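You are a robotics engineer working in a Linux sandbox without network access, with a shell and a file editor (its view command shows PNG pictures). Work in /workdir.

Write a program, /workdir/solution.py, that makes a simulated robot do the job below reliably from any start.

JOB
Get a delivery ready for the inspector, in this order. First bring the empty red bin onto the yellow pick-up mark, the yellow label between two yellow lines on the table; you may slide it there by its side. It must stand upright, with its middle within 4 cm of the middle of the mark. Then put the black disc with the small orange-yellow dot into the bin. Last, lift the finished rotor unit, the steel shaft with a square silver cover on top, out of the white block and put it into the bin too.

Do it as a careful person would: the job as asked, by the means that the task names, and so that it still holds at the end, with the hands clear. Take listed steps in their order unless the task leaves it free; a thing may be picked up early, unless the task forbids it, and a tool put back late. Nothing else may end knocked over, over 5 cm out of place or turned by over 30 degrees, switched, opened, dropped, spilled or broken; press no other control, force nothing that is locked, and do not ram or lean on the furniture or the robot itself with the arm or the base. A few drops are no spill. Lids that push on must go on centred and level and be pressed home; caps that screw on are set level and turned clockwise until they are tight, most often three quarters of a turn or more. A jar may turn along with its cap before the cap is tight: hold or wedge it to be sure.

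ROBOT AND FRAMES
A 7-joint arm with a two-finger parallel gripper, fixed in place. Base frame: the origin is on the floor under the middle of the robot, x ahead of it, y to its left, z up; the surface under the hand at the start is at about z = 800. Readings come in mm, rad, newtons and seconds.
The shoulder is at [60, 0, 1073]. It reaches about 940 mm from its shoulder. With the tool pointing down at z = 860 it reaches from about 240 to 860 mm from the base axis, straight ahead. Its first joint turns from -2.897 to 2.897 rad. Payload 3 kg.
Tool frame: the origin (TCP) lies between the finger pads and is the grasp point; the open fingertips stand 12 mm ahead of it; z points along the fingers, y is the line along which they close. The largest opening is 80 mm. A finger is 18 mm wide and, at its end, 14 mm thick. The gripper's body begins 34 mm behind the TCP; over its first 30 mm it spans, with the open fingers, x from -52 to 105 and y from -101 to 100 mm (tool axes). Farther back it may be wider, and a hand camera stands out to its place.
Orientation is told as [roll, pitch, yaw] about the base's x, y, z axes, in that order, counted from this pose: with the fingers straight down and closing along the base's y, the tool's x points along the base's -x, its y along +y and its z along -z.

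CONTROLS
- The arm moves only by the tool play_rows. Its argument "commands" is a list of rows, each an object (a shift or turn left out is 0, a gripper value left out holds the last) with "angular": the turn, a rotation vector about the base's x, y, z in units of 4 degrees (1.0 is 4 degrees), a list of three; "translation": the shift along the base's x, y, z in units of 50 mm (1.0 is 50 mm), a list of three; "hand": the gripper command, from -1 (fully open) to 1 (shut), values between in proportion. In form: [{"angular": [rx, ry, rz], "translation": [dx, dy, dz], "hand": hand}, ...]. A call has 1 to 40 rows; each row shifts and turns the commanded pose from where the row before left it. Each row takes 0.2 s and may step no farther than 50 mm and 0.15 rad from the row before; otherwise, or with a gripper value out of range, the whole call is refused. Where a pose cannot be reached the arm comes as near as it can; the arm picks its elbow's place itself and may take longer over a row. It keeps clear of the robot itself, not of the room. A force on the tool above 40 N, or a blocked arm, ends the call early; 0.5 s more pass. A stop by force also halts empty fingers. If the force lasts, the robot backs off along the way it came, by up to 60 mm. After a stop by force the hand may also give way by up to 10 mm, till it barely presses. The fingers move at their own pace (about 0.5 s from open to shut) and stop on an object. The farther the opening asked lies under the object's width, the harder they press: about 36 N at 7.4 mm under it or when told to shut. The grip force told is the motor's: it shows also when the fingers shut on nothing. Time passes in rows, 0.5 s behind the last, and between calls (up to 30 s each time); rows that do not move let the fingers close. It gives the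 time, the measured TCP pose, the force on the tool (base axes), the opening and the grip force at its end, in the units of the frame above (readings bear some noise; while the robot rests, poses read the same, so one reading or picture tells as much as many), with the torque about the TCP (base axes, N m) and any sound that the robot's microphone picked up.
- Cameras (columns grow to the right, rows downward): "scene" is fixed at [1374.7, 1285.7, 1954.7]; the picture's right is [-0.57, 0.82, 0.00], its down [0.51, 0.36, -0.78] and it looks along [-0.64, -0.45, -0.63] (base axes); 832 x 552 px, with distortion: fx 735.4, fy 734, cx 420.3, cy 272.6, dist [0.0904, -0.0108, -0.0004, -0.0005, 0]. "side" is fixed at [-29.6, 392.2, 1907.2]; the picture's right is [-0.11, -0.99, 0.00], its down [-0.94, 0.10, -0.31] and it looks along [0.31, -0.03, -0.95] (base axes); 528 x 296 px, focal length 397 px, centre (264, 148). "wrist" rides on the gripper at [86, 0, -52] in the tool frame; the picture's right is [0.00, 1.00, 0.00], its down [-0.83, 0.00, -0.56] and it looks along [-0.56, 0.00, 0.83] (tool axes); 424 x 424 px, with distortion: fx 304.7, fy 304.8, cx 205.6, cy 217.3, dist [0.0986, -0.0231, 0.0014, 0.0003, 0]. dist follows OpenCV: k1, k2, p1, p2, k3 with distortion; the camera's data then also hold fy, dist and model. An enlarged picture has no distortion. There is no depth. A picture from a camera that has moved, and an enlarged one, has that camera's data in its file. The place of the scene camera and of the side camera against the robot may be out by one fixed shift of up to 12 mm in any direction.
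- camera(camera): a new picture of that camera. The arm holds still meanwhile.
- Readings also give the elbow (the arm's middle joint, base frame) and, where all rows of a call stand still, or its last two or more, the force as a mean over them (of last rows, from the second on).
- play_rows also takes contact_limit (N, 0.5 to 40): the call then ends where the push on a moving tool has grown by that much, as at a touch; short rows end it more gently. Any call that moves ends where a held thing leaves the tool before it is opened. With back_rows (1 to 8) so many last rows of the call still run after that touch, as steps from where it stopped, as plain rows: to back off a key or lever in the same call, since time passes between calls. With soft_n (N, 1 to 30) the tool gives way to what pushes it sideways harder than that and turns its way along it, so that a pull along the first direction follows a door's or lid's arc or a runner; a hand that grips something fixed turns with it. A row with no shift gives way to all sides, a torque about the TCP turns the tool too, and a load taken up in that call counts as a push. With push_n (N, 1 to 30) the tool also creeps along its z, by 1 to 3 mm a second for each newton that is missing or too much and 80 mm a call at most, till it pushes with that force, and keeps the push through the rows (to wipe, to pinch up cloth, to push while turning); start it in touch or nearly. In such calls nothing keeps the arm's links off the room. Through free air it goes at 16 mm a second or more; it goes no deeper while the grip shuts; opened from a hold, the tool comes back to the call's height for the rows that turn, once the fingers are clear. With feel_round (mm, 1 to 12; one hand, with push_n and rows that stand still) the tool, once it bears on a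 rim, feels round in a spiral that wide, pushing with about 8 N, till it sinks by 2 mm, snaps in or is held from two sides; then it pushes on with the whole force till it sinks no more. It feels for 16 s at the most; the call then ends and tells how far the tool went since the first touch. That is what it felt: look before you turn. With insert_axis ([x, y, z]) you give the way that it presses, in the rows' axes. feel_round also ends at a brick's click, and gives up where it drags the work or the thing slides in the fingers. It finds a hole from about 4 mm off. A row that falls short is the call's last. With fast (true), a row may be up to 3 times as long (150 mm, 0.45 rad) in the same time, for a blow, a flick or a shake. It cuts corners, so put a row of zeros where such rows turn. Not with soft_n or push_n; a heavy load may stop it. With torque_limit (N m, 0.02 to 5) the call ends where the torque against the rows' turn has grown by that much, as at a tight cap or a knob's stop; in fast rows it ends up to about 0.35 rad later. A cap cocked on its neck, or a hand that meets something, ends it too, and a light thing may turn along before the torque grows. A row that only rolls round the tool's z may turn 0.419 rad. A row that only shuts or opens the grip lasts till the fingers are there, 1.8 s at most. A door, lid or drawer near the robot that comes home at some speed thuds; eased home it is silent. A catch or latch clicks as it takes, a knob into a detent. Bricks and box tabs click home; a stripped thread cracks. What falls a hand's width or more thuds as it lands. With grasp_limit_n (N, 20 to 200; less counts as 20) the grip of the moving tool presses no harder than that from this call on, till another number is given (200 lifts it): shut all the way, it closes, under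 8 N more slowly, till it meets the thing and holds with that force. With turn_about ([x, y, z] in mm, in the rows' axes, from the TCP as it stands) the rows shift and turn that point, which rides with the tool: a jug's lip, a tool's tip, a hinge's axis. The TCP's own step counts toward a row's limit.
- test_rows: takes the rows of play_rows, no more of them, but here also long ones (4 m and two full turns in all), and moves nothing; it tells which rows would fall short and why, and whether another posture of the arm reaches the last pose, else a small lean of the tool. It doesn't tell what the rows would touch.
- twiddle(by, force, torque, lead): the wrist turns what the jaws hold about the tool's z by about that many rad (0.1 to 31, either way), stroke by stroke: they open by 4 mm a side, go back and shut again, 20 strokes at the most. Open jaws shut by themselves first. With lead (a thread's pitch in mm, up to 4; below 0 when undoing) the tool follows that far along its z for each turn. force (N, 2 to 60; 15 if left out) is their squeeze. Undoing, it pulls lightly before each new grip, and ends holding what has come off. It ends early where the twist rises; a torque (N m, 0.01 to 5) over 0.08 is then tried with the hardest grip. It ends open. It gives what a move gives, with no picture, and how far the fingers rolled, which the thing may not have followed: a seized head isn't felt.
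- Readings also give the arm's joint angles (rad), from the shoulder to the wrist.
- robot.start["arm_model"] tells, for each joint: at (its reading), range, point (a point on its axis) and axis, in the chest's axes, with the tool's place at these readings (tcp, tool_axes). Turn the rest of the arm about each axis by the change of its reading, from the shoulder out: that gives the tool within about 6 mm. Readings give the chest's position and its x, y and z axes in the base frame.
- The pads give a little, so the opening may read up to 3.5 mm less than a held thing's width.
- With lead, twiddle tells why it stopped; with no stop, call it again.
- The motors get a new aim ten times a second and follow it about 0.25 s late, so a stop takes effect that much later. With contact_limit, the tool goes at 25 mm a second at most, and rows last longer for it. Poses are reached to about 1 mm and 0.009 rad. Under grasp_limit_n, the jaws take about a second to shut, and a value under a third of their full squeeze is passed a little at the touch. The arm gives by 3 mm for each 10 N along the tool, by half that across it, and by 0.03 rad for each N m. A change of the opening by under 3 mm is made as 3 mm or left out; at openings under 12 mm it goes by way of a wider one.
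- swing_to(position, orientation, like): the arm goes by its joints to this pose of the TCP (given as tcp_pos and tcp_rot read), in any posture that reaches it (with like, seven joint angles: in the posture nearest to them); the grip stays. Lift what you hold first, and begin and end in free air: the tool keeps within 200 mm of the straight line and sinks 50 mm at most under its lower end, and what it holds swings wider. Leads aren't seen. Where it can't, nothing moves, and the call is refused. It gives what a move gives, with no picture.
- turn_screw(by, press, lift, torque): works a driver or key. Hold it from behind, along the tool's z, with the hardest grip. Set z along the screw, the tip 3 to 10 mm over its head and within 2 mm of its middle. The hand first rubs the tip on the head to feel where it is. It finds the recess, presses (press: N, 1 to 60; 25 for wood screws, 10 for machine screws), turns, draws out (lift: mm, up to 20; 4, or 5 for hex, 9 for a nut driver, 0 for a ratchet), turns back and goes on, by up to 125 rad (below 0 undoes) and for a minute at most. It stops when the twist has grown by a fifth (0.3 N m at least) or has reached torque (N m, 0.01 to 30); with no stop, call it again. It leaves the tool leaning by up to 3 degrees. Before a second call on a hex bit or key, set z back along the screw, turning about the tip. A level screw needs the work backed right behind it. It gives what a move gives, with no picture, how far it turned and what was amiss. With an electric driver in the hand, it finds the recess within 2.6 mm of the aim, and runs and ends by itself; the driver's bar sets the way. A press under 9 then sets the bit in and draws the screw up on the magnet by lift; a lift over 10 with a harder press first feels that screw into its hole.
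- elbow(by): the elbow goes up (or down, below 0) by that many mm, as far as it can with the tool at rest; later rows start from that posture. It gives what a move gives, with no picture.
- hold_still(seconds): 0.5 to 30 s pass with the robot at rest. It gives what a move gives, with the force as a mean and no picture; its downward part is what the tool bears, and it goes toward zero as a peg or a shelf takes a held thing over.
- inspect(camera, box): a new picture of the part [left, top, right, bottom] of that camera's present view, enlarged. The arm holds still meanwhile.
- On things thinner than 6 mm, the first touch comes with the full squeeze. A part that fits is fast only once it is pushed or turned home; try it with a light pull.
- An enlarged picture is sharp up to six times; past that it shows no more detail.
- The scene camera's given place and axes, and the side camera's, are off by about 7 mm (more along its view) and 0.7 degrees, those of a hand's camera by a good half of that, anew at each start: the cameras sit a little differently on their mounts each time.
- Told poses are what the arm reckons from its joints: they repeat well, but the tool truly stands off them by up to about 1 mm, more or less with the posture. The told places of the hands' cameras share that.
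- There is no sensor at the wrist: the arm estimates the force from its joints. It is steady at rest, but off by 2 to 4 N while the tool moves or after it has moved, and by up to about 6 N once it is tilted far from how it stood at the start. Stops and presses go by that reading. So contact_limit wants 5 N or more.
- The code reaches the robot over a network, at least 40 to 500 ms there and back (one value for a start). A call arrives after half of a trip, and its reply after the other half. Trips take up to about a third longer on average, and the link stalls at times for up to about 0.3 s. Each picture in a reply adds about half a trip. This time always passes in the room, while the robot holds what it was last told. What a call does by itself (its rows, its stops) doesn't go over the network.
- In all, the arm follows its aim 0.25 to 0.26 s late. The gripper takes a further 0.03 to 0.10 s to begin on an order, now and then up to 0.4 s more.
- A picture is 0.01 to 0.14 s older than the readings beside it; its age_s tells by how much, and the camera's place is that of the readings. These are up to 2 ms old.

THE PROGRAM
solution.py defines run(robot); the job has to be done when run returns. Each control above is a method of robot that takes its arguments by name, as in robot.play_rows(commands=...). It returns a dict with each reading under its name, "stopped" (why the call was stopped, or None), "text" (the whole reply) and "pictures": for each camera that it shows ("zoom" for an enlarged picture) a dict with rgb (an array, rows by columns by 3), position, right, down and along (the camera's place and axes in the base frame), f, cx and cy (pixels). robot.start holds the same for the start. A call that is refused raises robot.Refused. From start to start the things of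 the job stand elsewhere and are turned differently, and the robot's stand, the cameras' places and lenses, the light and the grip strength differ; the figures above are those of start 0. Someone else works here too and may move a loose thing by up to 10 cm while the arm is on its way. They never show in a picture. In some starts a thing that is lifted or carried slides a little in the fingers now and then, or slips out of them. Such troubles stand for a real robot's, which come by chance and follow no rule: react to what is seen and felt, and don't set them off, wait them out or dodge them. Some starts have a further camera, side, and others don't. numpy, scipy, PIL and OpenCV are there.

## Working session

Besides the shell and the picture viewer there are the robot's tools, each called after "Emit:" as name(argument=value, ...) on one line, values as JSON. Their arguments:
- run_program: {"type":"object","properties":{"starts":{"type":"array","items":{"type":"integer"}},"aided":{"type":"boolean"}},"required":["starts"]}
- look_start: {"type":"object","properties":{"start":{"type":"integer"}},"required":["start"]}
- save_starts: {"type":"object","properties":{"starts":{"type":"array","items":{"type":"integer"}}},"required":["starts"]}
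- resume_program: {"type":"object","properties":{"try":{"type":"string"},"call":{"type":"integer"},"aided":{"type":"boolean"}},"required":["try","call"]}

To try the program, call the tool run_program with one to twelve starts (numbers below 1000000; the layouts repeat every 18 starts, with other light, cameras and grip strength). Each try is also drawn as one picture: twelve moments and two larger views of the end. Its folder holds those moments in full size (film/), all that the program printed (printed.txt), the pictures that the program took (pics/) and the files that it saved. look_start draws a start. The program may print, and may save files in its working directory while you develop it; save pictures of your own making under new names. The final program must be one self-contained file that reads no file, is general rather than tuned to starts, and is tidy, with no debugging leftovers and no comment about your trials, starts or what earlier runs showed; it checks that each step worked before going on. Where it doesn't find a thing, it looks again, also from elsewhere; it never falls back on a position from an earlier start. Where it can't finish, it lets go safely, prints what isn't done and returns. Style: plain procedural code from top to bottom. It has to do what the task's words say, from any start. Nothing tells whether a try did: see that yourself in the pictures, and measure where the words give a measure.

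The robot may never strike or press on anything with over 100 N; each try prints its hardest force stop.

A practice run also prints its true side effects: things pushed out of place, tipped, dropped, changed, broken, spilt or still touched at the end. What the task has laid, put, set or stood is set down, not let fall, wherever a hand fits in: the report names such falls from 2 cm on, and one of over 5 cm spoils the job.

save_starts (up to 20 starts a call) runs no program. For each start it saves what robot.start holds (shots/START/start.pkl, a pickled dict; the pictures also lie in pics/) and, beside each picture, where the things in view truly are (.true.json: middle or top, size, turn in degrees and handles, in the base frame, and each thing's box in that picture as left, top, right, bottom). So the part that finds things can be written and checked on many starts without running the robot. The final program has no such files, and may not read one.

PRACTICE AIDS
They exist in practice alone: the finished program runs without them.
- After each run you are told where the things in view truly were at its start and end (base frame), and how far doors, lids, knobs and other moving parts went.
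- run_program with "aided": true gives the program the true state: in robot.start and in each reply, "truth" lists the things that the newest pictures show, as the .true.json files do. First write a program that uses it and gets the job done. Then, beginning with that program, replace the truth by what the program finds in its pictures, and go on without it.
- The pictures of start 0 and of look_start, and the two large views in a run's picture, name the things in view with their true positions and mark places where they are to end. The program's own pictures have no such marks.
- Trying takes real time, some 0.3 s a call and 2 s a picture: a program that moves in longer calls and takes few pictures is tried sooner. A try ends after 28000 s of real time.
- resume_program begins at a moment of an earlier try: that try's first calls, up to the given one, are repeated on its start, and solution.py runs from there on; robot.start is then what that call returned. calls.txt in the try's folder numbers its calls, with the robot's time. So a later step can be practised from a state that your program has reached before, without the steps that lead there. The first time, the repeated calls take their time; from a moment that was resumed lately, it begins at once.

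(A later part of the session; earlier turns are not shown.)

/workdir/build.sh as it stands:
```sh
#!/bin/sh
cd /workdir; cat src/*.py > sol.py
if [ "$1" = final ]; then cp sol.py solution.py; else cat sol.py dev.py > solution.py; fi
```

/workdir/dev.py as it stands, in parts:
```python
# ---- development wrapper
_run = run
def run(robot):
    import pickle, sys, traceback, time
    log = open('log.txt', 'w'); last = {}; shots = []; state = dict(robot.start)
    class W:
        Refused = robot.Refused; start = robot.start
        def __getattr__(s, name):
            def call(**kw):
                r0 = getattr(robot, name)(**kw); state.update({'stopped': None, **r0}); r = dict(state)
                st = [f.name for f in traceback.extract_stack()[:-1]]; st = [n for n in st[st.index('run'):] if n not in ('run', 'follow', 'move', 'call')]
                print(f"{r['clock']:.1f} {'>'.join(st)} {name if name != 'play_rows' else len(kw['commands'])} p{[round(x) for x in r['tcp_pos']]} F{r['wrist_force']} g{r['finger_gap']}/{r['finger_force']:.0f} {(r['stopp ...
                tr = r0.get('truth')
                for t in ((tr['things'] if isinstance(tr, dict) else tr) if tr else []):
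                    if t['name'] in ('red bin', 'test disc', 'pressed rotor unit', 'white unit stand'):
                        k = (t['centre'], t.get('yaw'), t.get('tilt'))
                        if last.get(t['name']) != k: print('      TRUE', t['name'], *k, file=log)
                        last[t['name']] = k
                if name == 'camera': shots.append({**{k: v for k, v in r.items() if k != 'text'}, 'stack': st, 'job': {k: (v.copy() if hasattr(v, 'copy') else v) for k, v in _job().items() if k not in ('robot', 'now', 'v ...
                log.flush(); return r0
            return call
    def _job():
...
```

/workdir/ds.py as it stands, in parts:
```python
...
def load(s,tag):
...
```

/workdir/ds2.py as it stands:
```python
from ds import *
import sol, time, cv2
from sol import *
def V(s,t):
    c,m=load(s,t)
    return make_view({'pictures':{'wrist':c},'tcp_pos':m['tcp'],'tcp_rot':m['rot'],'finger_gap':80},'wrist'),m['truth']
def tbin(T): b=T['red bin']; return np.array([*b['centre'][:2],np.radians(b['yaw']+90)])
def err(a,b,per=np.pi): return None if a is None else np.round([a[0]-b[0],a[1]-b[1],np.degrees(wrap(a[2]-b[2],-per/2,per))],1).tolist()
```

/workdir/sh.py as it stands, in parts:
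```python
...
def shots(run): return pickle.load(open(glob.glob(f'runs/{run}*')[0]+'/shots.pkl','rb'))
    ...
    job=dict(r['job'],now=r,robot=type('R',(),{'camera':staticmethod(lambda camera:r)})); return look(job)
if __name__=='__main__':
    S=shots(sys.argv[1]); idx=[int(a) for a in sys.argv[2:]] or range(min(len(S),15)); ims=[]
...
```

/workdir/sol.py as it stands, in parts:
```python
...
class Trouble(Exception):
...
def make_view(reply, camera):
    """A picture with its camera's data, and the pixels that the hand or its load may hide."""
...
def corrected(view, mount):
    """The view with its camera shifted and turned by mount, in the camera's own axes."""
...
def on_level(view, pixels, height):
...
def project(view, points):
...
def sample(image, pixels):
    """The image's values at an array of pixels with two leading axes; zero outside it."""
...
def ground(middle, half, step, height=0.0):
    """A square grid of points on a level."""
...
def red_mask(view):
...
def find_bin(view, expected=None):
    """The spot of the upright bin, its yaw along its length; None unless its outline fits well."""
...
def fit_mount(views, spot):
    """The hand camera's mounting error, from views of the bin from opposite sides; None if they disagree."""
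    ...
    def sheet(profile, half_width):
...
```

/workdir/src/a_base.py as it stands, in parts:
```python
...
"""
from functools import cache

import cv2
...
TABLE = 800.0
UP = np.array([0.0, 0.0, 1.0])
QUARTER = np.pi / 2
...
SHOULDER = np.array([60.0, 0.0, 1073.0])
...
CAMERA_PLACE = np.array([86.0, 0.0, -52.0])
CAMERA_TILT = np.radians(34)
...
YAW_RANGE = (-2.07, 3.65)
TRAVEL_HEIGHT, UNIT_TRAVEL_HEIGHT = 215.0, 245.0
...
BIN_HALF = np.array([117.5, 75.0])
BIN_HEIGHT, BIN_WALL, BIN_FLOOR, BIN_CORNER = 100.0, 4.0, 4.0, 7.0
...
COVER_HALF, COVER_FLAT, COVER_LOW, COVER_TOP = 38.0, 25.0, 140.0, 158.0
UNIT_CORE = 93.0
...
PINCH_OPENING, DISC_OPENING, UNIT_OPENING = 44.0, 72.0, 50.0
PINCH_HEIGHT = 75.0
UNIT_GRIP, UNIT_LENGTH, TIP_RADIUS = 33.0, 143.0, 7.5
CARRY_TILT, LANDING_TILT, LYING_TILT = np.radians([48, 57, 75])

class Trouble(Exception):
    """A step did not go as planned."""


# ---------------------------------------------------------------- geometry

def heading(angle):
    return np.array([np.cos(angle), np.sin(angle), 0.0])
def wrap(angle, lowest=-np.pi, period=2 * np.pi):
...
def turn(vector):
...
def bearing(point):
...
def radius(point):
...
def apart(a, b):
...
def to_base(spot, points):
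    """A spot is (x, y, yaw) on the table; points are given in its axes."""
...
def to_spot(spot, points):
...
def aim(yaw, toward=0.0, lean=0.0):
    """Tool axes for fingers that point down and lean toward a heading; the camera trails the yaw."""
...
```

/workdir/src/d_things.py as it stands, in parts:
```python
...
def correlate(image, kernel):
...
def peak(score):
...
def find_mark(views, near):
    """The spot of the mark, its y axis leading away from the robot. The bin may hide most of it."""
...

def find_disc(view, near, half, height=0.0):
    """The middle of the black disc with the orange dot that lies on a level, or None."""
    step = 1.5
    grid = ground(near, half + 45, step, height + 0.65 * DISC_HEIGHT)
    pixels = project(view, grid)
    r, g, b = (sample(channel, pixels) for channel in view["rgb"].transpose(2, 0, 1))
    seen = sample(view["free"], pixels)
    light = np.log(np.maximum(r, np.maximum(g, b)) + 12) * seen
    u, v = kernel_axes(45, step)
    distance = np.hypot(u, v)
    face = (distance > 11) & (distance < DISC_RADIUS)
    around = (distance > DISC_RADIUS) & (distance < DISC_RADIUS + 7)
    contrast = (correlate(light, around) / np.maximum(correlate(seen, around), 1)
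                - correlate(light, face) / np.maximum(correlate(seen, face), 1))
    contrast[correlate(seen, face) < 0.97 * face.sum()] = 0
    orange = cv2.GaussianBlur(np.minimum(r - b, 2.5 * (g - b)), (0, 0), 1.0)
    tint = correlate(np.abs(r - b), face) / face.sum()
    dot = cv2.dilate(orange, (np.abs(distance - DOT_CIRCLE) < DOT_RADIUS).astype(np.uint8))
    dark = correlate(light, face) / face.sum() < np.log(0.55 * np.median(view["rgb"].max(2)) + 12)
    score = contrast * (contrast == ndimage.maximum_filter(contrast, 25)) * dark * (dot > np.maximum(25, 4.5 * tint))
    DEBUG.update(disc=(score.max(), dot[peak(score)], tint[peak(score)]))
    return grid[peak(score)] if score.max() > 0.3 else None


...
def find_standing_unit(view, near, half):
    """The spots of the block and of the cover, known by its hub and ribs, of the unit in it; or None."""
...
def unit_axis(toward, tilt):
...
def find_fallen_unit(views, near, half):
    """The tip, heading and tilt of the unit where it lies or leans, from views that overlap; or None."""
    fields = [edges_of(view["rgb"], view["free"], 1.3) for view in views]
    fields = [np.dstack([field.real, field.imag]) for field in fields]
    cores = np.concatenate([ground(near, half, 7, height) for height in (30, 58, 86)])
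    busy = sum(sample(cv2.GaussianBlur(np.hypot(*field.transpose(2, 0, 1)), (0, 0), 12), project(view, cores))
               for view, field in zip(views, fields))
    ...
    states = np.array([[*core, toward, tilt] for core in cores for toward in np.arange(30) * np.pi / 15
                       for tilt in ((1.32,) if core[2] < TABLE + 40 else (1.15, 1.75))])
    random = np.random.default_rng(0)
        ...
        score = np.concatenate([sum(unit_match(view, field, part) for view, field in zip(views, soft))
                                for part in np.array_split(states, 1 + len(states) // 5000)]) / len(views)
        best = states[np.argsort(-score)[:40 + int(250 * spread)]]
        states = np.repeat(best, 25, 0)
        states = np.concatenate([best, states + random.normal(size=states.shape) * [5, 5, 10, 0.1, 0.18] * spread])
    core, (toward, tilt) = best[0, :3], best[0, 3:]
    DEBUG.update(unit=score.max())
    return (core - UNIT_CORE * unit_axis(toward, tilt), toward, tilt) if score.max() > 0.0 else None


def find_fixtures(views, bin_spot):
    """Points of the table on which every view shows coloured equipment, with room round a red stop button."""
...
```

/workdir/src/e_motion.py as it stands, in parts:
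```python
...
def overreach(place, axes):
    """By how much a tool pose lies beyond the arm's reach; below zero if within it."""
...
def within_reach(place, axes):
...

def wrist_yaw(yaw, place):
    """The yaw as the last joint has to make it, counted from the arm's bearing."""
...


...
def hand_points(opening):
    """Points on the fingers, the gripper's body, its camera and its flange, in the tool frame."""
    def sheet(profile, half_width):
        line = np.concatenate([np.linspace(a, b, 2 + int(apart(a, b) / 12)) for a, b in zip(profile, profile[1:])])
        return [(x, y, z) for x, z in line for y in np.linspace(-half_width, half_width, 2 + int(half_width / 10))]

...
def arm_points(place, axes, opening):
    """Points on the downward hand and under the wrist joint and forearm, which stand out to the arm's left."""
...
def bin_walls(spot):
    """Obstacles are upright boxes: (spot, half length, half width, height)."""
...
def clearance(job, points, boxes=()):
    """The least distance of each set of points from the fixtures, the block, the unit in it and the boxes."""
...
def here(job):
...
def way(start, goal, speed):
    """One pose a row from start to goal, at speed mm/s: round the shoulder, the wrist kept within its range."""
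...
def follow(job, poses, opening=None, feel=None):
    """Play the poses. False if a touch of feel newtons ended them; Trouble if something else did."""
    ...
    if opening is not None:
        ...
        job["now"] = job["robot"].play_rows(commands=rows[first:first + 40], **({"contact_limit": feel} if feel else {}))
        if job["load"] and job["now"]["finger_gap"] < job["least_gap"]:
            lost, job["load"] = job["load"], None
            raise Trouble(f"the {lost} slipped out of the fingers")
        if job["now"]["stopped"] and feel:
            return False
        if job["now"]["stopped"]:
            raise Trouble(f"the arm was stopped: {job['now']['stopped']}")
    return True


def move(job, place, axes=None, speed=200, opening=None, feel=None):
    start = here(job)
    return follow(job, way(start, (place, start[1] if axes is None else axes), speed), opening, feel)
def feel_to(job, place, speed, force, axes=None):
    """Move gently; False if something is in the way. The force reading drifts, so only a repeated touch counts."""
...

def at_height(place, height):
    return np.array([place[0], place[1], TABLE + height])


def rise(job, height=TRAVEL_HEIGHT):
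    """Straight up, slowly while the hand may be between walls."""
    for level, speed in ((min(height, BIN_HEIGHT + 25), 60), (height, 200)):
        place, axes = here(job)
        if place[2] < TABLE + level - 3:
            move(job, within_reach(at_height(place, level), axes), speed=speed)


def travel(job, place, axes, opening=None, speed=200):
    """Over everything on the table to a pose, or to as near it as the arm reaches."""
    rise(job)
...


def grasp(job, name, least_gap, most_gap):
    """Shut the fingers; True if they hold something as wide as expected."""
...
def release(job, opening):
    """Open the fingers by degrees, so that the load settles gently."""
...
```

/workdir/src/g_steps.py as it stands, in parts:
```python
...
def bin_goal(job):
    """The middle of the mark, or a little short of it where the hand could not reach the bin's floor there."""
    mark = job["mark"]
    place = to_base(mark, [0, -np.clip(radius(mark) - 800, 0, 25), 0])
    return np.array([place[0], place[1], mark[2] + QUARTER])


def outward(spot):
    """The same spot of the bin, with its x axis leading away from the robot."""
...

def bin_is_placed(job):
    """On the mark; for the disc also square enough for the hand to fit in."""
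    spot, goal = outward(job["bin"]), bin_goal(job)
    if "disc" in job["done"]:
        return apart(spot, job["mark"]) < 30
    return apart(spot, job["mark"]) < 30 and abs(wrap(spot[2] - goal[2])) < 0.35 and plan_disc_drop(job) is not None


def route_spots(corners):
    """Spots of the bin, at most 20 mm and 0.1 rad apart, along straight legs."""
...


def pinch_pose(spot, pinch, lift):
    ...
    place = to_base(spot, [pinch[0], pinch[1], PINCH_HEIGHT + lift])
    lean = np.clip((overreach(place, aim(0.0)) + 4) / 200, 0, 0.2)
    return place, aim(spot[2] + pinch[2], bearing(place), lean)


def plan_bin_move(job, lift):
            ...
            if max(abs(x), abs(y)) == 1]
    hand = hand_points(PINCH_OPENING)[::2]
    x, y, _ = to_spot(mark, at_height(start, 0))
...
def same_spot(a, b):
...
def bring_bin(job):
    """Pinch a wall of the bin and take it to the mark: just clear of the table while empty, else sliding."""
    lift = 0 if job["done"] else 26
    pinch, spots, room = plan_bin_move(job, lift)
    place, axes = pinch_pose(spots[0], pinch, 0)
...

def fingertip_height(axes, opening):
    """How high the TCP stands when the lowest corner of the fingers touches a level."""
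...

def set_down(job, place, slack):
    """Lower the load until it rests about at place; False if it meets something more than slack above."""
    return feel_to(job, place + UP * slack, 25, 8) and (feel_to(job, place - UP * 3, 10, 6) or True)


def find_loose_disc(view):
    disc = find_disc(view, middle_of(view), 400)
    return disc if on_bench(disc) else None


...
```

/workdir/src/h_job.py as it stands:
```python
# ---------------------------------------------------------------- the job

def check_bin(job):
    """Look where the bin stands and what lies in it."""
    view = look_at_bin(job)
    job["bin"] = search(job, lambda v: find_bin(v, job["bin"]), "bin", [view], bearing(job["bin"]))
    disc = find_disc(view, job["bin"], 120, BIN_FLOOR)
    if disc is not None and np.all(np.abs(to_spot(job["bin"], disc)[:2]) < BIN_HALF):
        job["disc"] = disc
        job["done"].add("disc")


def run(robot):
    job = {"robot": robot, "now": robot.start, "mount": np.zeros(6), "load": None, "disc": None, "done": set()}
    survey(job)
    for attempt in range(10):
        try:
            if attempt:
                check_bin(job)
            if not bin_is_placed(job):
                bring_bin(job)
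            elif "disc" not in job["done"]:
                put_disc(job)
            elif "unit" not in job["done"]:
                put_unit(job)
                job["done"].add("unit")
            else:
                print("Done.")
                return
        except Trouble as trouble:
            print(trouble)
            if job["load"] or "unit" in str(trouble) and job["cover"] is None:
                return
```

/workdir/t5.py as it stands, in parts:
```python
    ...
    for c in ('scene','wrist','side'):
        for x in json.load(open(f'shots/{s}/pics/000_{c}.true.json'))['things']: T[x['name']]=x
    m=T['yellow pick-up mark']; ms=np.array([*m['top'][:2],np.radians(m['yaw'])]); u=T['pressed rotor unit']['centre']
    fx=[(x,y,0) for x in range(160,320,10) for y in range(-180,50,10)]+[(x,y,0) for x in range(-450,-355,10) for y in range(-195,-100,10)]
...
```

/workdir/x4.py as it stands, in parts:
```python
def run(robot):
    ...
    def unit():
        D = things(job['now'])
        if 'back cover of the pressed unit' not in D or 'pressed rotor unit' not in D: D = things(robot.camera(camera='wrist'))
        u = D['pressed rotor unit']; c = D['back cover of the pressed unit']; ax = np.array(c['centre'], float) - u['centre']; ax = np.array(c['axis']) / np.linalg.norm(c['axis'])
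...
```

```bash
cd /workdir; cp -r src src_bak1; cat > src/f_look.py <<'E'
# ---------------------------------------------------------------- looking round

def look(job):
    reply = dict(job["now"], pictures=job["robot"].camera(camera="wrist")["pictures"])
    return corrected(make_view(reply, "wrist"), job["mount"])


def look_from(job, angle, distance, height, wrist, slant):
    """A view from that bearing, distance and height; it looks off the vertical by slant, toward the fingers."""
    axes = aim(angle + wrist, angle + wrist, slant - CAMERA_TILT)
    camera = at_height(SHOULDER + distance * heading(angle), height)
    travel(job, camera - axes @ CAMERA_PLACE, axes, opening=80)
    return look(job)


def look_at_bin(job):
    """A view of the whole bin from the robot's side of it."""
    angle, distance = bearing(job["bin"]), radius(job["bin"])
    near = np.clip(distance - 210, 260, 590)
    return look_from(job, angle, near, 430, 0.0, np.clip(np.arctan2(distance - near, 380) + 0.06, 0.3, 0.7))


def look_down_on(job, point, height, left=0, out=0):
    distance = np.clip(radius(point), 400, 720)
    return look_from(job, bearing(point) + left / distance, distance + out, height, QUARTER, 0.0)


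def search(job, finder, name, views, around):
    """What finder gives for the first view that shows the thing: those given, then new ones round a bearing."""
    for view in views:
        found = finder(view)
        if found is not None:
            return found
    for swing in (0.0, 0.5, -0.5, 1.0, -1.0, -1.5):
        for viewpoint in ((500, 520, QUARTER, 0.0), (350, 500, 0.0, 0.55)):
            job["views"].append(look_from(job, np.clip(around + swing, -1.7, 1.7), *viewpoint))
            found = finder(job["views"][-1])
            if found is not None:
                return found
    raise Trouble(f"the {name} is nowhere to be seen")


def middle_of(view):
    return on_level(view, view["centre"], 60)


def in_bin(job, point):
    return np.all(np.abs(to_spot(job["bin"], point)[:2]) < BIN_HALF)


def bearing_of_red(reply):
    """Where the fixed cameras show the most red on the table, else where the hand is."""
    best, most = bearing(reply["tcp_pos"]), 20
    grid = ground(SHOULDER, 900, 10, 0.6 * BIN_HEIGHT)
    for camera in set(reply["pictures"]) - {"wrist"}:
        view = make_view(reply, camera)
        red = sample(red_mask(view), project(view, grid)) * (np.linalg.norm(grid - SHOULDER, axis=2) < 920)
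        amount = correlate(red, np.ones((17, 17)))
        if amount.max() > most:
            best, most = bearing(grid[peak(amount)]), amount.max()
    return best


def locate_bin(job):
    job["bin"] = search(job, lambda view: find_bin(view, job["bin"]), "bin", [look_at_bin(job)], bearing(job["bin"]))


def locate_standing_unit(job, views, around):
    job["block"], job["cover"] = search(job, lambda view: find_standing_unit(view, middle_of(view), 380),
                                        "rotor unit", views, around)


def locate_disc(job):
    """Find the disc and measure it from straight above. Once it has fallen, its dot may face down."""
    def finder(view):
        disc = find_disc(view, middle_of(view), 400, 0)
        if disc is None and job["fallen"] == "disc":
            disc = find_disc(view, job["disc"], 200, 0, dotted=False)
        if disc is not None and in_bin(job, disc):
            disc = find_disc(view, disc, 15, BIN_FLOOR, dotted=job["fallen"] != "disc")
        return disc if disc is not None and 200 < radius(disc) < 950 else None

    if job["disc"] is None:
        job["disc"] = search(job, finder, "disc", job["views"][::-1], bearing(job["mark"]) + 0.6)
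    for _ in range(4):
        before = job["disc"]
        job["disc"] = search(job, finder, "disc", [look_down_on(job, before, 350)], bearing(before))
        if apart(before, job["disc"]) < 40:
            return
    raise Trouble("the disc does not stay in one place")


def locate_loose_unit(job):
    """The tip, heading and tilt of the unit that has left the hand; None if it stands in the block again."""
    bench = [to_base(job["mark"], [x, y, 0]) for x in (0, -220, -440, -660) for y in (-330, -60)]
    places = [job["unit"]] + sorted(bench, key=lambda place: apart(place, job["unit"]))
    for _ in range(len(places) + 2):
        near = places.pop(0) if places else job["unit"]
        views = [look_down_on(job, near, 420, *offset) for offset in ((0, 30), (-100, -110), (100, -110))]
        standing = find_standing_unit(views[0], job["block"], 60) if apart(near, job["block"]) < 200 else None
        if standing is not None:
            (job["block"], job["cover"]), job["unit"] = standing, None
            return None
        found = find_fallen_unit(views, near, 220)
        if found is not None:
            job["unit"] = found[0] + UNIT_CORE * unit_axis(*found[1:])
            if apart(job["unit"], near) < 90:
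                return found
            places.insert(0, job["unit"])
    raise Trouble("the rotor unit is nowhere to be seen")


def survey(job):
    """Find the bin, true up the hand camera on it, then find the mark and what stands in the way."""
    job["mount"], angle = np.zeros(6), bearing_of_red(job["robot"].start)
    job["views"] = [look_from(job, angle, 380, 500, 0.0, 0.52)]
    job["bin"] = search(job, find_bin, "bin", job["views"], angle)
    for _ in range(3):
        angle, distance = bearing(job["bin"]), radius(job["bin"])
        views = [look_at_bin(job), look_from(job, angle, np.clip(distance + 20, 450, 590), 520, np.pi, 0.0)]
        spots = [find_bin(view, job["bin"]) for view in views]
        if all(spot is not None for spot in spots):
            job["bin"] = spots[1]
            fit, misfit = fit_mount(views, spots[1])
            if misfit < 0.6 and apart(*spots) < 32:
                job["mount"], job["bin"] = fit[:6], fit[7:]
                job["views"] = [corrected(view, fit) for view in job["views"] + views]
                break
        else:
            locate_bin(job)
    job["mark"] = search(job, lambda _: find_mark(job["views"], job["bin"]), "mark", job["views"][:1], angle)
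    locate_standing_unit(job, job["views"][::-1], bearing(job["mark"]) + 0.6)
    job["fixtures"] = cKDTree(find_fixtures(job["views"], job["bin"]))


E
python - <<'E'
def sub(f,a,b):
    s=open(f).read(); assert s.count(a)==1,(f,a,s.count(a)); open(f,'w').write(s.replace(a,b))
def cut(f,a,b,new):
    s=open(f).read(); i=s.index(a); j=s.index(b,i) if b else len(s); open(f,'w').write(s[:i]+new+s[j:])
f='src/d_things.py'
sub(f,'''def find_disc(view, near, half, height=0.0):
    """The middle of the black disc with the orange dot that lies on a level, or None."""''','''def find_disc(view, near, half, height, dotted=True):
    """The middle of the black disc, with its orange dot in sight if dotted, that lies on a level; or None."""''')
sub(f,'''    score = contrast * (contrast == ndimage.maximum_filter(contrast, 25)) * dark * (dot > np.maximum(25, 4.5 * tint))
''','''    score = contrast * (contrast == ndimage.maximum_filter(contrast, 25)) * dark
    score *= dot > np.maximum(25, 4.5 * tint) if dotted else 1
''')
sub(f,'''for part in np.array_split(states, 1 + len(states) // 5000)]) / len(views)
''','''for part in np.array_split(states, 1 + len(states) // 5000)]) / len(views)
        tip_height = states[:, 2] - UNIT_CORE * np.cos(states[:, 4]) - TABLE
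        score += 0.06 * np.exp(-((tip_height - 10) / 6) ** 2 - ((states[:, 4] - LYING_TILT) / 0.06) ** 2)
''')
sub(f,'''for tilt in ((1.32,) if''','''for tilt in ((LYING_TILT,) if''')
sub(f,'if score.max() > 0.0 else None','if score.max() > 0.48 else None')
f='src/a_base.py'
sub(f,'''class Trouble(Exception):
    """A step did not go as planned."""
''','''class Trouble(Exception):
    """A step did not go as planned."""


class Slip(Trouble):
    """A held thing left the fingers."""
''')
f='src/e_motion.py'
sub(f,'''def wrist_yaw(''','''def lean_out(place, axes, most):
    """The tool axes, leant away from the robot as far as it takes to reach place."""
    return turn(np.clip((overreach(place, axes) + 4) / 200, 0, most) * heading(bearing(place) - QUARTER)) @ axes


def wrist_yaw(''')
cut(f,'''        if job["load"] and job["now"]["finger_gap"] <''','''    return True''','''        if job["load"] and job["now"]["finger_gap"] < job["least_gap"]:
            lost, job["load"] = job["load"], None
            if lost != "bin":
                job["fallen"], job[lost] = lost, here(job)[0]
            raise Slip(f"the {lost} slipped out of the fingers")
        if "leant on" in job["now"]["text"]:
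            raise Trouble("the arm brushed against something")
        if job["now"]["stopped"] and feel:
            return False
        if job["now"]["stopped"]:
            raise Trouble("the arm was stopped")
''')
cut(f,'def rise(','def travel(','''def rise(job, height=TRAVEL_HEIGHT):
    """Straight up, slowly while the hand may be between walls."""
    if here(job)[0][2] < TABLE + BIN_HEIGHT + 15:
        move(job, at_height(here(job)[0], BIN_HEIGHT + 25), speed=60)
    place, axes = here(job)
    if place[2] < TABLE + height - 5:
        move(job, within_reach(at_height(place, height), axes))


''')
sub(f,'''def at_height(''','''def set_down(job, place, slack):
    """Lower the load until it rests about at place; False if it meets something more than slack above."""
    if not feel_to(job, place + UP * slack, 25, 8):
        return False
    feel_to(job, place - UP * 3, 10, 6)
    return True


def at_height(''')
f='src/g_steps.py'
sub(f,'np.clip(radius(mark) - 800, 0, 25)','np.clip(radius(mark) - 795, 0, 26)')
cut(f,'def bin_is_placed','def route_spots','''def bin_is_placed(job):
    """On the mark and, while something is still to go in, square enough for the hand to fit."""
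    spot = outward(job["bin"])
    square = "unit" in job["done"] or abs(wrap(spot[2] - bin_goal(job)[2])) < 0.35
    return apart(spot, job["mark"]) < 33 and square and ("disc" in job["done"] or plan_disc_drop(job) is not None)


''')
sub(f,'''    lean = np.clip((overreach(place, aim(0.0)) + 4) / 200, 0, 0.2)
    return place, aim(spot[2] + pinch[2], bearing(place), lean)''','''    return place, lean_out(place, aim(spot[2] + pinch[2]), 0.2)''')
sub(f,'''    lift = 0 if job["done"] else 26
''','''    lift = 0 if job["disc"] is not None and job["loaded"] else 26
''')
sub(f,'''    lift = 0 if job["disc"] is not None and job["loaded"] else 26
''','''    lift = 0 if job["done"] else 26
''')
cut(f,'def fingertip_height',None,'''def floor_pose(point, level, axes, opening):
    """The place of the TCP when the fingertips stand either side of point, just clear of a level."""
    lowest = (hand_points(opening) @ axes[2]).min()
    return at_height(point - 10 * axes[:, 2], level + 1.5 - lowest)


def plan_disc_grasp(job, level):
    """The pose at the disc that leaves the open hand and the wrist the most room; None if there is none."""
    disc, best = job["disc"], (-np.inf, None)
    for yaw in outward(job["bin"])[2] + np.arange(24) * np.pi / 12:
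        wrist = wrist_yaw(yaw, disc)
        if not YAW_RANGE[0] + 0.2 < wrist < YAW_RANGE[1] - 0.2:
            continue
        for lean, shift in product((0, -0.12, 0.12, -0.25, 0.25, -0.42, 0.42), (0, -6, 6)):
            merit = -30 * abs(lean) - abs(shift) / 2 - abs(wrist + 0.6)
            if merit + 25 > best[0]:
                axes = lean_out(disc + UP * 8, aim(yaw, yaw, lean), 0.05)
                place = floor_pose(disc + shift * axes[:, 1], level, axes, 80)
                room = clearance(job, arm_points(place, axes, 80), bin_walls(job["bin"]))
                merit += min(room, 25) - 100 * abs(axes[2, 1])
                if room > 1 and overreach(place, axes) < 3 and merit > best[0]:
                    best = merit, (place, axes)
    return best[1]


def plan_disc_drop(job):
    """The pose on the bin's floor: the gripper lengthwise in the bin, its camera outside the left wall."""
    spot, best = outward(job["bin"]), (-np.inf, None)
    for lean, x in product(np.arange(5) * 0.05, range(-8, 25, 4)):
        axes = aim(spot[2] - QUARTER, spot[2], lean)
        place = floor_pose(to_base(spot, [x, 30, 0]), BIN_FLOOR, axes, DISC_OPENING)
        room = clearance(job, arm_points(place, axes, DISC_OPENING), bin_walls(spot))
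        merit = min(room, 4 - overreach(place, axes)) - 20 * lean
        if room > 1 and overreach(place, axes) < 2 and merit > best[0]:
            best = merit, (place, axes)
    return best[1]


def plan_disc_route(job, start, end):
    """The corner by which the way from start to end stays over free table, where a fallen disc can be had again."""
    level, box = aim(0.0), [(job["bin"], *BIN_HALF, BIN_HEIGHT)]

    def cost(corner):
        legs = way((start, level), (corner, level), 100) + way((corner, level), (end, level), 100)
        room = clearance(job, np.array([[at_height(place, 5)] for place, _ in legs]), box)
        return len(legs) + np.sum(np.maximum(75 - room, 0) ** 2) / 150

    return min(to_base(job["mark"], list(product(range(-400, 0, 45), range(-420, -100, 45), [TRAVEL_HEIGHT]))), key=cost)


def pick_disc(job, place, axes):
    travel(job, at_height(place, TRAVEL_HEIGHT), axes, opening=80)
    hemmed_in = clearance(job, arm_points(place, axes, 80), bin_walls(job["bin"])) < 15
    move(job, at_height(place, BIN_HEIGHT + 25 if hemmed_in else 70), axes)
    if not feel_to(job, place, 25, 7, axes):
        raise Trouble("the hand met something above the disc")
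    if not grasp(job, "disc", 54, 63):
        release(job, 80)
        raise Trouble("the fingers missed the disc")
    job["rest"] = place, axes


def carry_disc_into_bin(job):
    """Up to the bin's left side, a look whether the bin is still there, then over the wall and down."""
    drop, axes = plan_disc_drop(job)
    beside = within_reach(at_height(drop + 100 * heading(outward(job["bin"])[2] + QUARTER), TRAVEL_HEIGHT), axes)
    corner = plan_disc_route(job, at_height(job["disc"], TRAVEL_HEIGHT), beside)
    rise(job)
    follow(job, way(here(job), (corner, axes), 200) + way((corner, axes), (beside, axes), 200))
    seen = find_bin(look(job), job["bin"])
    if seen is None or not same_spot(seen, job["bin"]):
        raise Trouble("the bin is no longer where it was")
    move(job, at_height(beside, BIN_HEIGHT + 36), axes)
    move(job, at_height(drop, BIN_HEIGHT + 36), axes, speed=120)
    if not set_down(job, drop, 16):
        raise Trouble("the disc does not go into the bin")


def put_disc(job):
    """One try with the disc. It counts as done once it is seen in the bin, where the hand has set it."""
    locate_disc(job)
    inside = in_bin(job, job["disc"])
    pose = plan_disc_grasp(job, BIN_FLOOR if inside else 0)
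    if inside and (job["fallen"] != "disc" or pose is None):
        job["done"].add("disc")
        if job["fallen"] == "disc":
            job["faults"].append("the disc fell into the bin and could not be set down by hand")
        return
    if pose is None:
        raise Trouble("there is no room for the hand at the disc")
    pick_disc(job, *pose)
    if inside:
        move(job, pose[0] + UP * 15, pose[1], speed=30)
        set_down(job, pose[0], 8)
    else:
        carry_disc_into_bin(job)
    release(job, DISC_OPENING)
    job["disc"], job["fallen"] = here(job)[0], None


# ---------------------------------------------------------------- the rotor unit

def unit_axes(toward, tilt, side):
    """Tool axes for the unit held by its cover's edge, tilted toward a heading, the camera on its left or right."""
    return aim(toward - side * QUARTER, toward, QUARTER - tilt)


def pivot_pose(foot, toward, tilt, side):
    """The tool pose in which the held unit's tip rests on the point foot."""
    axes = unit_axes(toward, tilt, side)
    return foot + UP * TIP_RADIUS * np.sin(tilt) - axes @ [0, -side * UNIT_LENGTH, UNIT_GRIP], axes


def pivot(foot, toward, first, last, side):
    """The poses that tilt the unit about its tip, as far as the arm reaches."""
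    tilts = np.linspace(first, last, 2 + int(abs(last - first) / 0.03))
    poses = [pivot_pose(foot, toward, tilt, side) for tilt in tilts]
    return poses[:1] + [pose for pose in poses[1:] if overreach(*pose) < -2]


def pinch_cover(job, place, axes):
    """Slide the open fingers over the cover's edge and shut them."""
    feel_to(job, place, 25, 8, axes)
    if np.linalg.norm(here(job)[0] - place) > 9 or not grasp(job, "unit", 14, 32):
        release(job, UNIT_OPENING)
        move(job, here(job)[0] - 45 * axes[:, 2], axes, speed=50)
        raise Trouble("the fingers missed the unit's cover")


def lift_unit_from_block(job):
    """Pinch the cover's edge with a level hand, draw the unit up and tilt it until it hangs under the fingers."""
    toward = wrap(job["block"][2], job["mark"][2] + 1.5 * QUARTER, QUARTER)
    forward, level, before = heading(toward), unit_axes(toward, 0, 1), job["cover"]
    travel(job, at_height(before, 290) - 50 * forward, unit_axes(toward, QUARTER, 1), opening=UNIT_OPENING)
    locate_standing_unit(job, [look(job)], bearing(before))
    if apart(before, job["cover"]) > 25 or apart(here(job)[0], before) > 70:
        raise Trouble("the unit is no longer where it was")
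    place = at_height(job["cover"], COVER_LOW + 8) - UNIT_GRIP * forward
    move(job, place - 70 * forward + UP * 120)
    move(job, place - 60 * forward + UP * 60, level)
    move(job, place - 45 * forward, level, speed=120)
    pinch_cover(job, place, level)
    job["cover"], job["side"] = None, 1
    move(job, place + UP * 78, level, speed=50)
    move(job, at_height(place - 30 * forward, UNIT_TRAVEL_HEIGHT), unit_axes(toward, CARRY_TILT, 1), speed=100)


def plan_unit_grasp(job, foot, toward, tilt):
    """The side for the camera on which the hand has room at the lying unit; None if there is none."""
    best = 0, None
    for side in (1, -1):
        place, axes = pivot_pose(foot, toward, tilt, side)
        wrist = wrist_yaw(toward - side * QUARTER, place)
        room = min(clearance(job, arm_points(place, axes, PINCH_OPENING), bin_walls(job["bin"])), 15)
        if YAW_RANGE[0] + 0.1 < wrist < YAW_RANGE[1] - 0.1 and overreach(place, axes) < 5 and room + 3 > best[0]:
            best = room + 3, side
    return best[1] if tilt < 2.1 else None


def lift_lying_unit(job, foot, toward, tilt, side):
    """Pinch the cover's edge from above, raise it about the tip, and lift the unit clear."""
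    place, axes = pivot_pose(foot, toward, tilt, side)
    near = place - 45 * axes[:, 2]
    travel(job, at_height(near, TRAVEL_HEIGHT + 20), axes, opening=PINCH_OPENING)
    move(job, near, axes, speed=100)
    pinch_cover(job, place, axes)
    job["side"] = side
    follow(job, pivot(foot, toward, tilt, min(tilt, LANDING_TILT), side))
    place, axes = here(job)
    move(job, within_reach(at_height(place, UNIT_TRAVEL_HEIGHT + 20), axes), speed=80)


def lay_unit(job, foot, toward):
    """Land the tip, lower the cover about it, and let go."""
    place, axes = pivot_pose(foot, toward, LANDING_TILT, job["side"])
    move(job, within_reach(at_height(place, UNIT_TRAVEL_HEIGHT - 10), axes), axes, speed=120)
    if not set_down(job, place + UP * 2, 18):
        raise Trouble("the unit met something on its way down")
    foot = foot + UP * (here(job)[0][2] - place[2])
    follow(job, pivot(foot, toward, LANDING_TILT, LYING_TILT, job["side"]), feel=12)
    release(job, PINCH_OPENING)
    place, axes = here(job)
    job["unit"], job["fallen"] = foot + UNIT_CORE * heading(toward), None
    move(job, place - 45 * axes[:, 2], speed=50)


def put_unit(job):
    """One try with the unit. It counts as done once it is seen in the bin, where the hand has laid it."""
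    lying = None if job["cover"] is not None else locate_loose_unit(job)
    if lying is None:
        lift_unit_from_block(job)
    else:
        tip, toward, tilt = lying
        cover = tip + UNIT_LENGTH * unit_axis(toward, tilt)
        inside = in_bin(job, tip) and in_bin(job, cover) and max(tip[2], cover[2]) < TABLE + BIN_HEIGHT
        foot = tip - UP * TIP_RADIUS * np.sin(tilt)
        side = plan_unit_grasp(job, foot, toward, tilt)
        if inside and (job["fallen"] != "unit" or side is None):
            job["done"].add("unit")
            if job["fallen"] == "unit":
                job["faults"].append("the rotor unit fell into the bin and could not be laid down by hand")
            return
        if side is None:
            raise Trouble("there is no room for the hand at the unit")
        lift_lying_unit(job, foot, toward, tilt, side)
    spot = outward(job["bin"])
    lay_unit(job, to_base(spot, [-89, -18 * np.sign(to_spot(spot, job["disc"])[1]), BIN_FLOOR]), spot[2])


''')
sub('src/a_base.py','from functools import cache\n','from collections import Counter\nfrom functools import cache\nfrom itertools import product\n')
open('src/h_job.py','w').write('''# ---------------------------------------------------------------- the job

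def free_foot(job):
    """A point of the table before the bin from which the unit can lie outward, clear of everything."""
    box = [(job["bin"], *BIN_HALF, BIN_HEIGHT)]
    places = sorted(product(range(-400, -40, 30), range(-430, -300, 30)), reverse=True)
    lines = to_base(job["mark"], [[(x, y + along, 0) for along in (0, 60, 120, 150)] for x, y in places])
    return lines[np.argmax(np.minimum(clearance(job, lines, box), 75)), 0]


def let_go(job):
    """Set what is held on the table and take the hand up."""
    if job["load"] == "bin":
        feel_to(job, at_height(here(job)[0], PINCH_HEIGHT), 25, 8)
        release(job, PINCH_OPENING)
    elif job["load"] == "disc":
        place, axes = job["rest"]
        travel(job, at_height(place, TRAVEL_HEIGHT), axes)
        move(job, at_height(place, BIN_HEIGHT + 25), axes)
        set_down(job, place, 12)
        release(job, 80)
    elif job["load"] == "unit":
        rise(job, UNIT_TRAVEL_HEIGHT)
        lay_unit(job, free_foot(job), job["mark"][2] + QUARTER)
    rise(job)


def next_step(job):
    """Look how things stand and take the first step that is still open; True if there is none."""
    let_go(job)
    if job["fixtures"] is None:
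        survey(job)
    else:
        locate_bin(job)
    if not bin_is_placed(job):
        job["placed"] = False
        bring_bin(job)
        return False
    job["placed"] = True
    if "disc" not in job["done"]:
        put_disc(job)
    elif "unit" not in job["done"]:
        put_unit(job)
    else:
        return True
    return False


def give_up(job):
    """Leave nothing in the hand: if it cannot be put where it came from, lower it where it is."""
    for _ in range(2):
        try:
            return let_go(job)
        except (Trouble, job["robot"].Refused):
            pass
    try:
        if job["load"]:
            feel_to(job, at_height(here(job)[0], 15), 25, 8)
            release(job, 80)
        rise(job)
    except (Trouble, job["robot"].Refused) as trouble:
        print(f"The hand could not be taken clear: {trouble}.")


def run(robot):
    job = {"robot": robot, "now": robot.start, "load": None, "fixtures": None, "disc": None, "unit": None,
           "fallen": None, "placed": False, "done": set(), "faults": []}
    troubles = Counter()
    for _ in range(40):
        try:
            if next_step(job):
                break
        except (Trouble, robot.Refused) as trouble:
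            print(f"Trouble: {trouble}.")
            troubles[str(trouble)] += 1
            if troubles[str(trouble)] >= (14 if isinstance(trouble, Slip) else 5):
                break
    give_up(job)
    steps = ((job["placed"], "the bin is not on the mark"), ("disc" in job["done"], "the disc is not in the bin"),
             ("unit" in job["done"], "the rotor unit is not in the bin"))
    faults = [fault for done, fault in steps if not done] + job["faults"]
    print(f"Not done: {'; '.join(faults)}." if faults else "Done: the bin is on the mark, with the disc and the unit in it.")
''')
E
./build.sh; python -c "import sol"; sed -i 's/g=plan_disc_grasp(job,np.array(T\[.test disc.\]\[.centre.\]),0)/job["disc"]=np.array(T["test disc"]["centre"]); g=plan_disc_grasp(job,0); t2=time.time(); cr=plan_disc_route(job,at_height(job["disc"],215),at_height(d[0]+100*heading(ms[2]+np.pi),215)); t2=time.time()-t2/; s/,.| red.*$/,"corner",to_spot(ms,cr)[:2].round(),round(t2,1),"foot",to_spot(ms,free_foot(job))[:2].round())/' t5.py; python t5.py | sed 's/pinch.*| drop/drop/' | tr -s ' '; python t7.py 'runs/*/fallen.pkl' 3
```

```text
0 0.2s drop [ 4. 30. 18.] 0 -16.0 3.0 | grasp -32 0 188.0 corner [-175. -105.] 0.1 foot [ -70. -370.]
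1 0.2s drop [-8. 30. 18.] 0 -54.0 3.0 | grasp -57 0 30.0 corner [-310. -420.] 0.1 foot [ -70. -370.]
2 0.2s drop [-8. 30. 18.] 0 -9.0 3.0 | grasp -48 7 27.0 corner [-265. -420.] 0.1 foot [ -70. -370.]
3 0.2s drop [20. 30. 18.] 0 -7.0 3.0 | grasp -27 0 53.0 corner [ -85. -420.] 0.1 foot [ -70. -370.]
4 0.2s drop [-8. 30. 18.] 0 -51.0 3.0 | grasp -45 0 31.0 corner [-310. -420.] 0.1 foot [ -70. -370.]
5 0.1s drop [-0. 30. 18.] 0 -2.0 3.0 | grasp -31 24 21.0 corner [-400. -420.] 0.1 foot [ -70. -370.]
6 0.2s drop [-8. 30. 18.] 0 -5.0 3.0 | grasp -45 0 30.0 corner [-400. -375.] 0.1 foot [ -70. -370.]
7 0.2s drop [-8. 30. 18.] 0 -5.0 3.0 | grasp 59 14 28.0 corner [-220. -195.] 0.1 foot [ -70. -370.]
8 0.1s drop [20. 30. 18.] 0 -51.0 3.0 | grasp -34 24 31.0 corner [-175. -420.] 0.1 foot [ -70. -370.]
9 0.2s drop [-8. 30. 18.] 0 -9.0 3.0 | grasp -32 0 69.0 corner [-175. -105.] 0.1 foot [ -70. -370.]
10 0.2s drop [-8. 30. 18.] 0 -5.0 3.0 | grasp 43 24 27.0 corner [-220. -240.] 0.1 foot [ -70. -370.]
11 0.2s drop [-4. 30. 20.] 3 -3.0 3.0 | grasp -34 0 149.0 corner [-175. -150.] 0.1 foot [ -70. -370.]
12 0.1s drop [20. 30. 18.] 0 -7.0 3.0 | grasp -38 0 58.0 corner [-220. -420.] 0.1 foot [ -70. -370.]
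13 0.1s drop [-8. 30. 18.] 0 -51.0 3.0 | grasp -29 0 26.0 corner [-265. -420.] 0.1 foot [ -70. -370.]
14 0.1s drop [-8. 30. 18.] 0 -94.0 3.0 | grasp -41 0 29.0 corner [ -85. -420.] 0.1 foot [ -70. -370.]
15 0.1s drop [-8. 30. 18.] 0 -19.0 3.0 | grasp -31 0 69.0 corner [-355. -330.] 0.1 foot [-340. -430.]
16 0.1s drop [-8. 30. 18.] 0 -5.0 3.0 | grasp -19 0 28.0 corner [-175. -150.] 0.1 foot [ -70. -370.]
17 0.2s drop [-4. 30. 18.] 0 -15.0 3.0 | grasp 62 14 25.0 corner [-130. -240.] 0.1 foot [ -70. -370.]
0 laid score 0.78 cover err along/side/up [-2.  0.  5.] head 0 tilt 75 77 3.3s
3 laid score 0.80 cover err along/side/up [-3.  0. -3.] head 1 tilt 75 74 3.1s
6 None 0.38
9 slip2 score 0.53 cover err along/side/up [-0.  2.  0.] head 1 tilt 71 69 3.0s
12 laid score 0.78 cover err along/side/up [-2.  4. -1.] head 2 tilt 75 74 3.1s
15 laid score 0.80 cover err along/side/up [ 1. -3.  2.] head -1 tilt 75 77 3.1s
18 slip2 score 0.84 cover err along/side/up [-0. -1. -7.] head 0 tilt 76 74 3.0s
21 laid score 0.79 cover err along/side/up [ 1. -3.  2.] head -1 tilt 76 77 2.9s
24 laid score 0.82 cover err along/side/up [1. 0. 0.] head 1 tilt 76 77 3.0s/workdir/t5.py:16: RuntimeWarning: invalid value encountered in arccos
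  print(s,f'{t1-t0:.1f}s','pinch',np.round(pinch,1),len(spots),L(spots[0]),L(spots[len(spots)//2]),'room',room.round(),'lean',round(max(np.degrees(np.arccos(-a[2,2])) for _,a in ps),1),
```

```bash
cd /workdir; python - <<'E'
def sub(f,a,b):
    s=open(f).read(); assert s.count(a)==1,(f,a,s.count(a)); open(f,'w').write(s.replace(a,b))
f='src/g_steps.py'
sub(f,"merit = min(room, 4 - overreach(place, axes)) - 20 * lean","merit = -abs(x - 70 * lean) - 60 * lean - max(overreach(place, axes) + 4, 0)")
sub(f,"for lean, x in product(np.arange(5) * 0.05, range(-8, 25, 4)):","for lean, x in product(np.arange(7) * 0.035, range(-6, 22, 3)):")
sub(f,"merit = -30 * abs(lean) - abs(shift) / 2 - abs(wrist + 0.6)","merit = -22 * abs(lean) - abs(shift) / 2 - abs(wrist + 0.6)")
sub(f,"if merit + 25 > best[0]:","if merit + 16 > best[0]:")
sub(f,"merit += min(room, 25) - 100","merit += min(room, 16) - 100")
E
./build.sh; cat > t8.py <<'E'
from ds2 import *
import pickle
# routes and disc-grasp feasibility maps
def layout(s):
    T={}
    for c in ('scene','wrist','side'):
        for x in json.load(open(f'shots/{s}/pics/000_{c}.true.json'))['things']: T[x['name']]=x
    m=T['yellow pick-up mark']; ms=np.array([*m['top'][:2],np.radians(m['yaw'])]); u=T['pressed rotor unit']['centre']
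    fx=[(x,y,0) for x in range(160,320,10) for y in range(-180,50,10)]+[(x,y,0) for x in range(-700,-355,10) for y in range(-195,-60,10)]
    job=dict(mark=ms,block=np.array([u[0],u[1],ms[2]]),cover=np.array([u[0],u[1],ms[2]]),fixtures=cKDTree(to_base(ms,fx)[:,:2]),done=set(),disc=np.array(T['test disc']['centre']))
    job['bin']=bin_goal(job); return job,T
if __name__=='__main__':
  ims=[]
  for s in range(18):
    job,T=layout(s); ms=job['mark']; im=np.full((250,300,3),255,np.uint8)
    P=lambda p:tuple(int(v) for v in (to_spot(ms,at_height(p,0))[:2]*[1,-1]+[650,170])/2.8)
    box=lambda sp,a,b,c:cv2.polylines(im,[np.array([P(q) for q in to_base(sp,[(a,b,0),(-a,b,0),(-a,-b,0),(a,-b,0)])])],True,c,1)
    box(job['bin'],*BIN_HALF,(255,0,0)); box(job['block'],55,55,(0,0,0))
    for q in job['fixtures'].data[::3]: cv2.circle(im,P(q),1,(0,150,150),-1)
    d=plan_disc_drop(job); g=plan_disc_grasp(job,0); be=at_height(d[0]+100*heading(ms[2]+np.pi),215); st=at_height(job['disc'],215)
    cs=plan_disc_route(job,st,be); cs=[st,*np.atleast_2d(cs),be]; L=aim(0.)
    for a,b in zip(cs,cs[1:]):
        for p,_ in way((a,L),(b,L),60): cv2.circle(im,P(p),1,(0,0,255),-1)
    cv2.circle(im,P(job['disc']),10,(0,0,0),1); ang=lambda a:round(np.degrees(np.arccos(min(1,-a[2,2]))))
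    if s in (5,11,13):
      for x in range(-330,100,20):
        for y in range(-400,110,20):
            p=to_base(ms,[x,y,6]); j=dict(job,disc=p)
            if clearance(j,p[None],bin_walls(job['bin']))<29: continue
            q=plan_disc_grasp(j,4 if in_bin(j,p) else 0)
            if q is None: cv2.circle(im,P(p),2,(255,0,255),-1)
    cv2.putText(im,f"{s} drop {to_spot(outward(job['bin']),d[0])[0]:.0f} {ang(d[1])} or{overreach(*d):.0f} grasp {ang(g[1])}",(3,14),0,0.45,(0,100,0),1); cv2.rectangle(im,(0,0),(299,249),(200,200,200)); ims.append(im)
  sheet(ims,6,sc=0.85)
E
time python t8.py
```

```text
real	2m32.595s
user	2m32.542s
sys	0m0.084s
```

View /workdir/v/a.png

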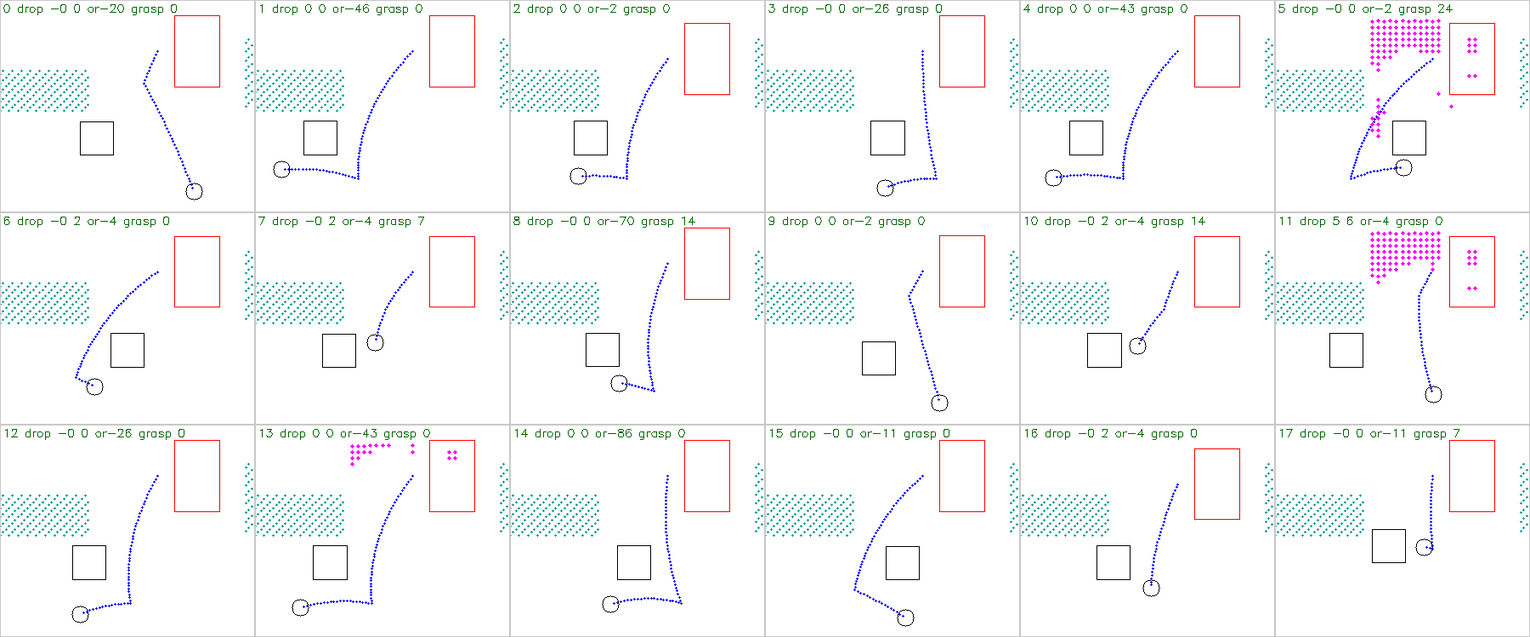

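```bash
cd /workdir; python - <<'E'
def sub(f,a,b):
    s=open(f).read(); assert s.count(a)==1,(f,a,s.count(a)); open(f,'w').write(s.replace(a,b))
f='src/e_motion.py'
sub(f,"2 + int(apart(a, b) / 12))","2 + int(apart(a, b) / 5))")
sub(f,"2 + int(half_width / 10))","2 + int(half_width / 2.5))")
f='src/g_steps.py'
sub(f,"hand = hand_points(PINCH_OPENING)[::2]","hand = hand_points(PINCH_OPENING)[::11]")
sub(f,'''    return min(to_base(job["mark"], list(product(range(-400, 0, 45), range(-420, -100, 45), [TRAVEL_HEIGHT]))), key=cost)''',
'''    leftmost = min(to_spot(job["mark"], at_height(job["block"], 0))[0] + 100, -140)
    corners = product(np.arange(leftmost, -20, 35), range(-420, -100, 45), [TRAVEL_HEIGHT])
    return min(to_base(job["mark"], list(corners)), key=cost)''')
sub(f,'''    beside = within_reach(at_height(drop + 100 * heading(outward(job["bin"])[2] + QUARTER), TRAVEL_HEIGHT), axes)
''','''    beside = within_reach(to_base(outward(job["bin"]), [-22, 130, TRAVEL_HEIGHT]), axes)
''')
sub('t8.py',"be=at_height(d[0]+100*heading(ms[2]+np.pi),215)","be=to_base(job['bin'],[-22,130,215])")
sub('t8.py',"if s in (5,11,13):","if s in (11,13):")
sub('t8.py',"range(-330,100,20)","range(-200,60,14)")
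sub('t8.py',"range(-400,110,20)","range(-110,50,14)")
sub('t8.py',"for s in range(18):","for s in (5,6,11,13,15,2):")
sub('t8.py',"sheet(ims,6,sc=0.85)","sheet(ims,3,sc=1.3)")
# dev hook: deliberate drops
s=open('dev.py').read()
s=s.replace("""            def call(**kw):
""","""            def call(**kw):
                fn = '>'.join(f.name for f in traceback.extract_stack()[:-1]); job = _job()
                if name == 'play_rows' and job.get('load') and drops and job['load'] == drops[0][0] and drops[0][1] in fn:
                    seen[0] += 1
                    if seen[0] > drops[0][2]:
                        k = int(len(kw['commands']) * drops[0][3]); seen[0] = 0; drops.pop(0)
                        if k: robot.play_rows(commands=kw['commands'][:k])
                        robot.play_rows(commands=[{'hand': 1 - min(80, state['finger_gap'] + 16) / 40}, {}, {}]); kw = dict(commands=[{'hand': 1}]); print('      DROP', file=log)
""").replace("    class W:","    drops = list(DROPS.get(round(robot.start['tcp_pos'][0]), DROPS.get(0, []))); seen = [0]\n    class W:").replace("_run = run\n","_run = run\nDROPS = {}\n")
s=s.replace("if name == 'camera': shots.append(","if name == 'camera' and 'disc' in job and job['disc'] is not None: print('      EST disc', job['disc'].round(), file=log)\n                if name == 'camera': shots.append(") if 0 else s
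open('dev.py','w').write(s)
E
./build.sh; time python t8.py; python - <<'E'
import pickle
print({s:round(pickle.load(open(f'/workdir/shots/{s}/start.pkl','rb'))['tcp_pos'][0]) for s in range(18)})
E
```

```text
{0: 367, 1: 393, 2: 26, 3: 424, 4: 391, 5: 395, 6: 220, 7: 202, 8: -38, 9: 207, 10: 105, 11: -36, 12: 342, 13: 387, 14: 346, 15: 466, 16: -105, 17: 342}
real	3m38.875s
user	3m35.693s
sys	0m0.137s
```

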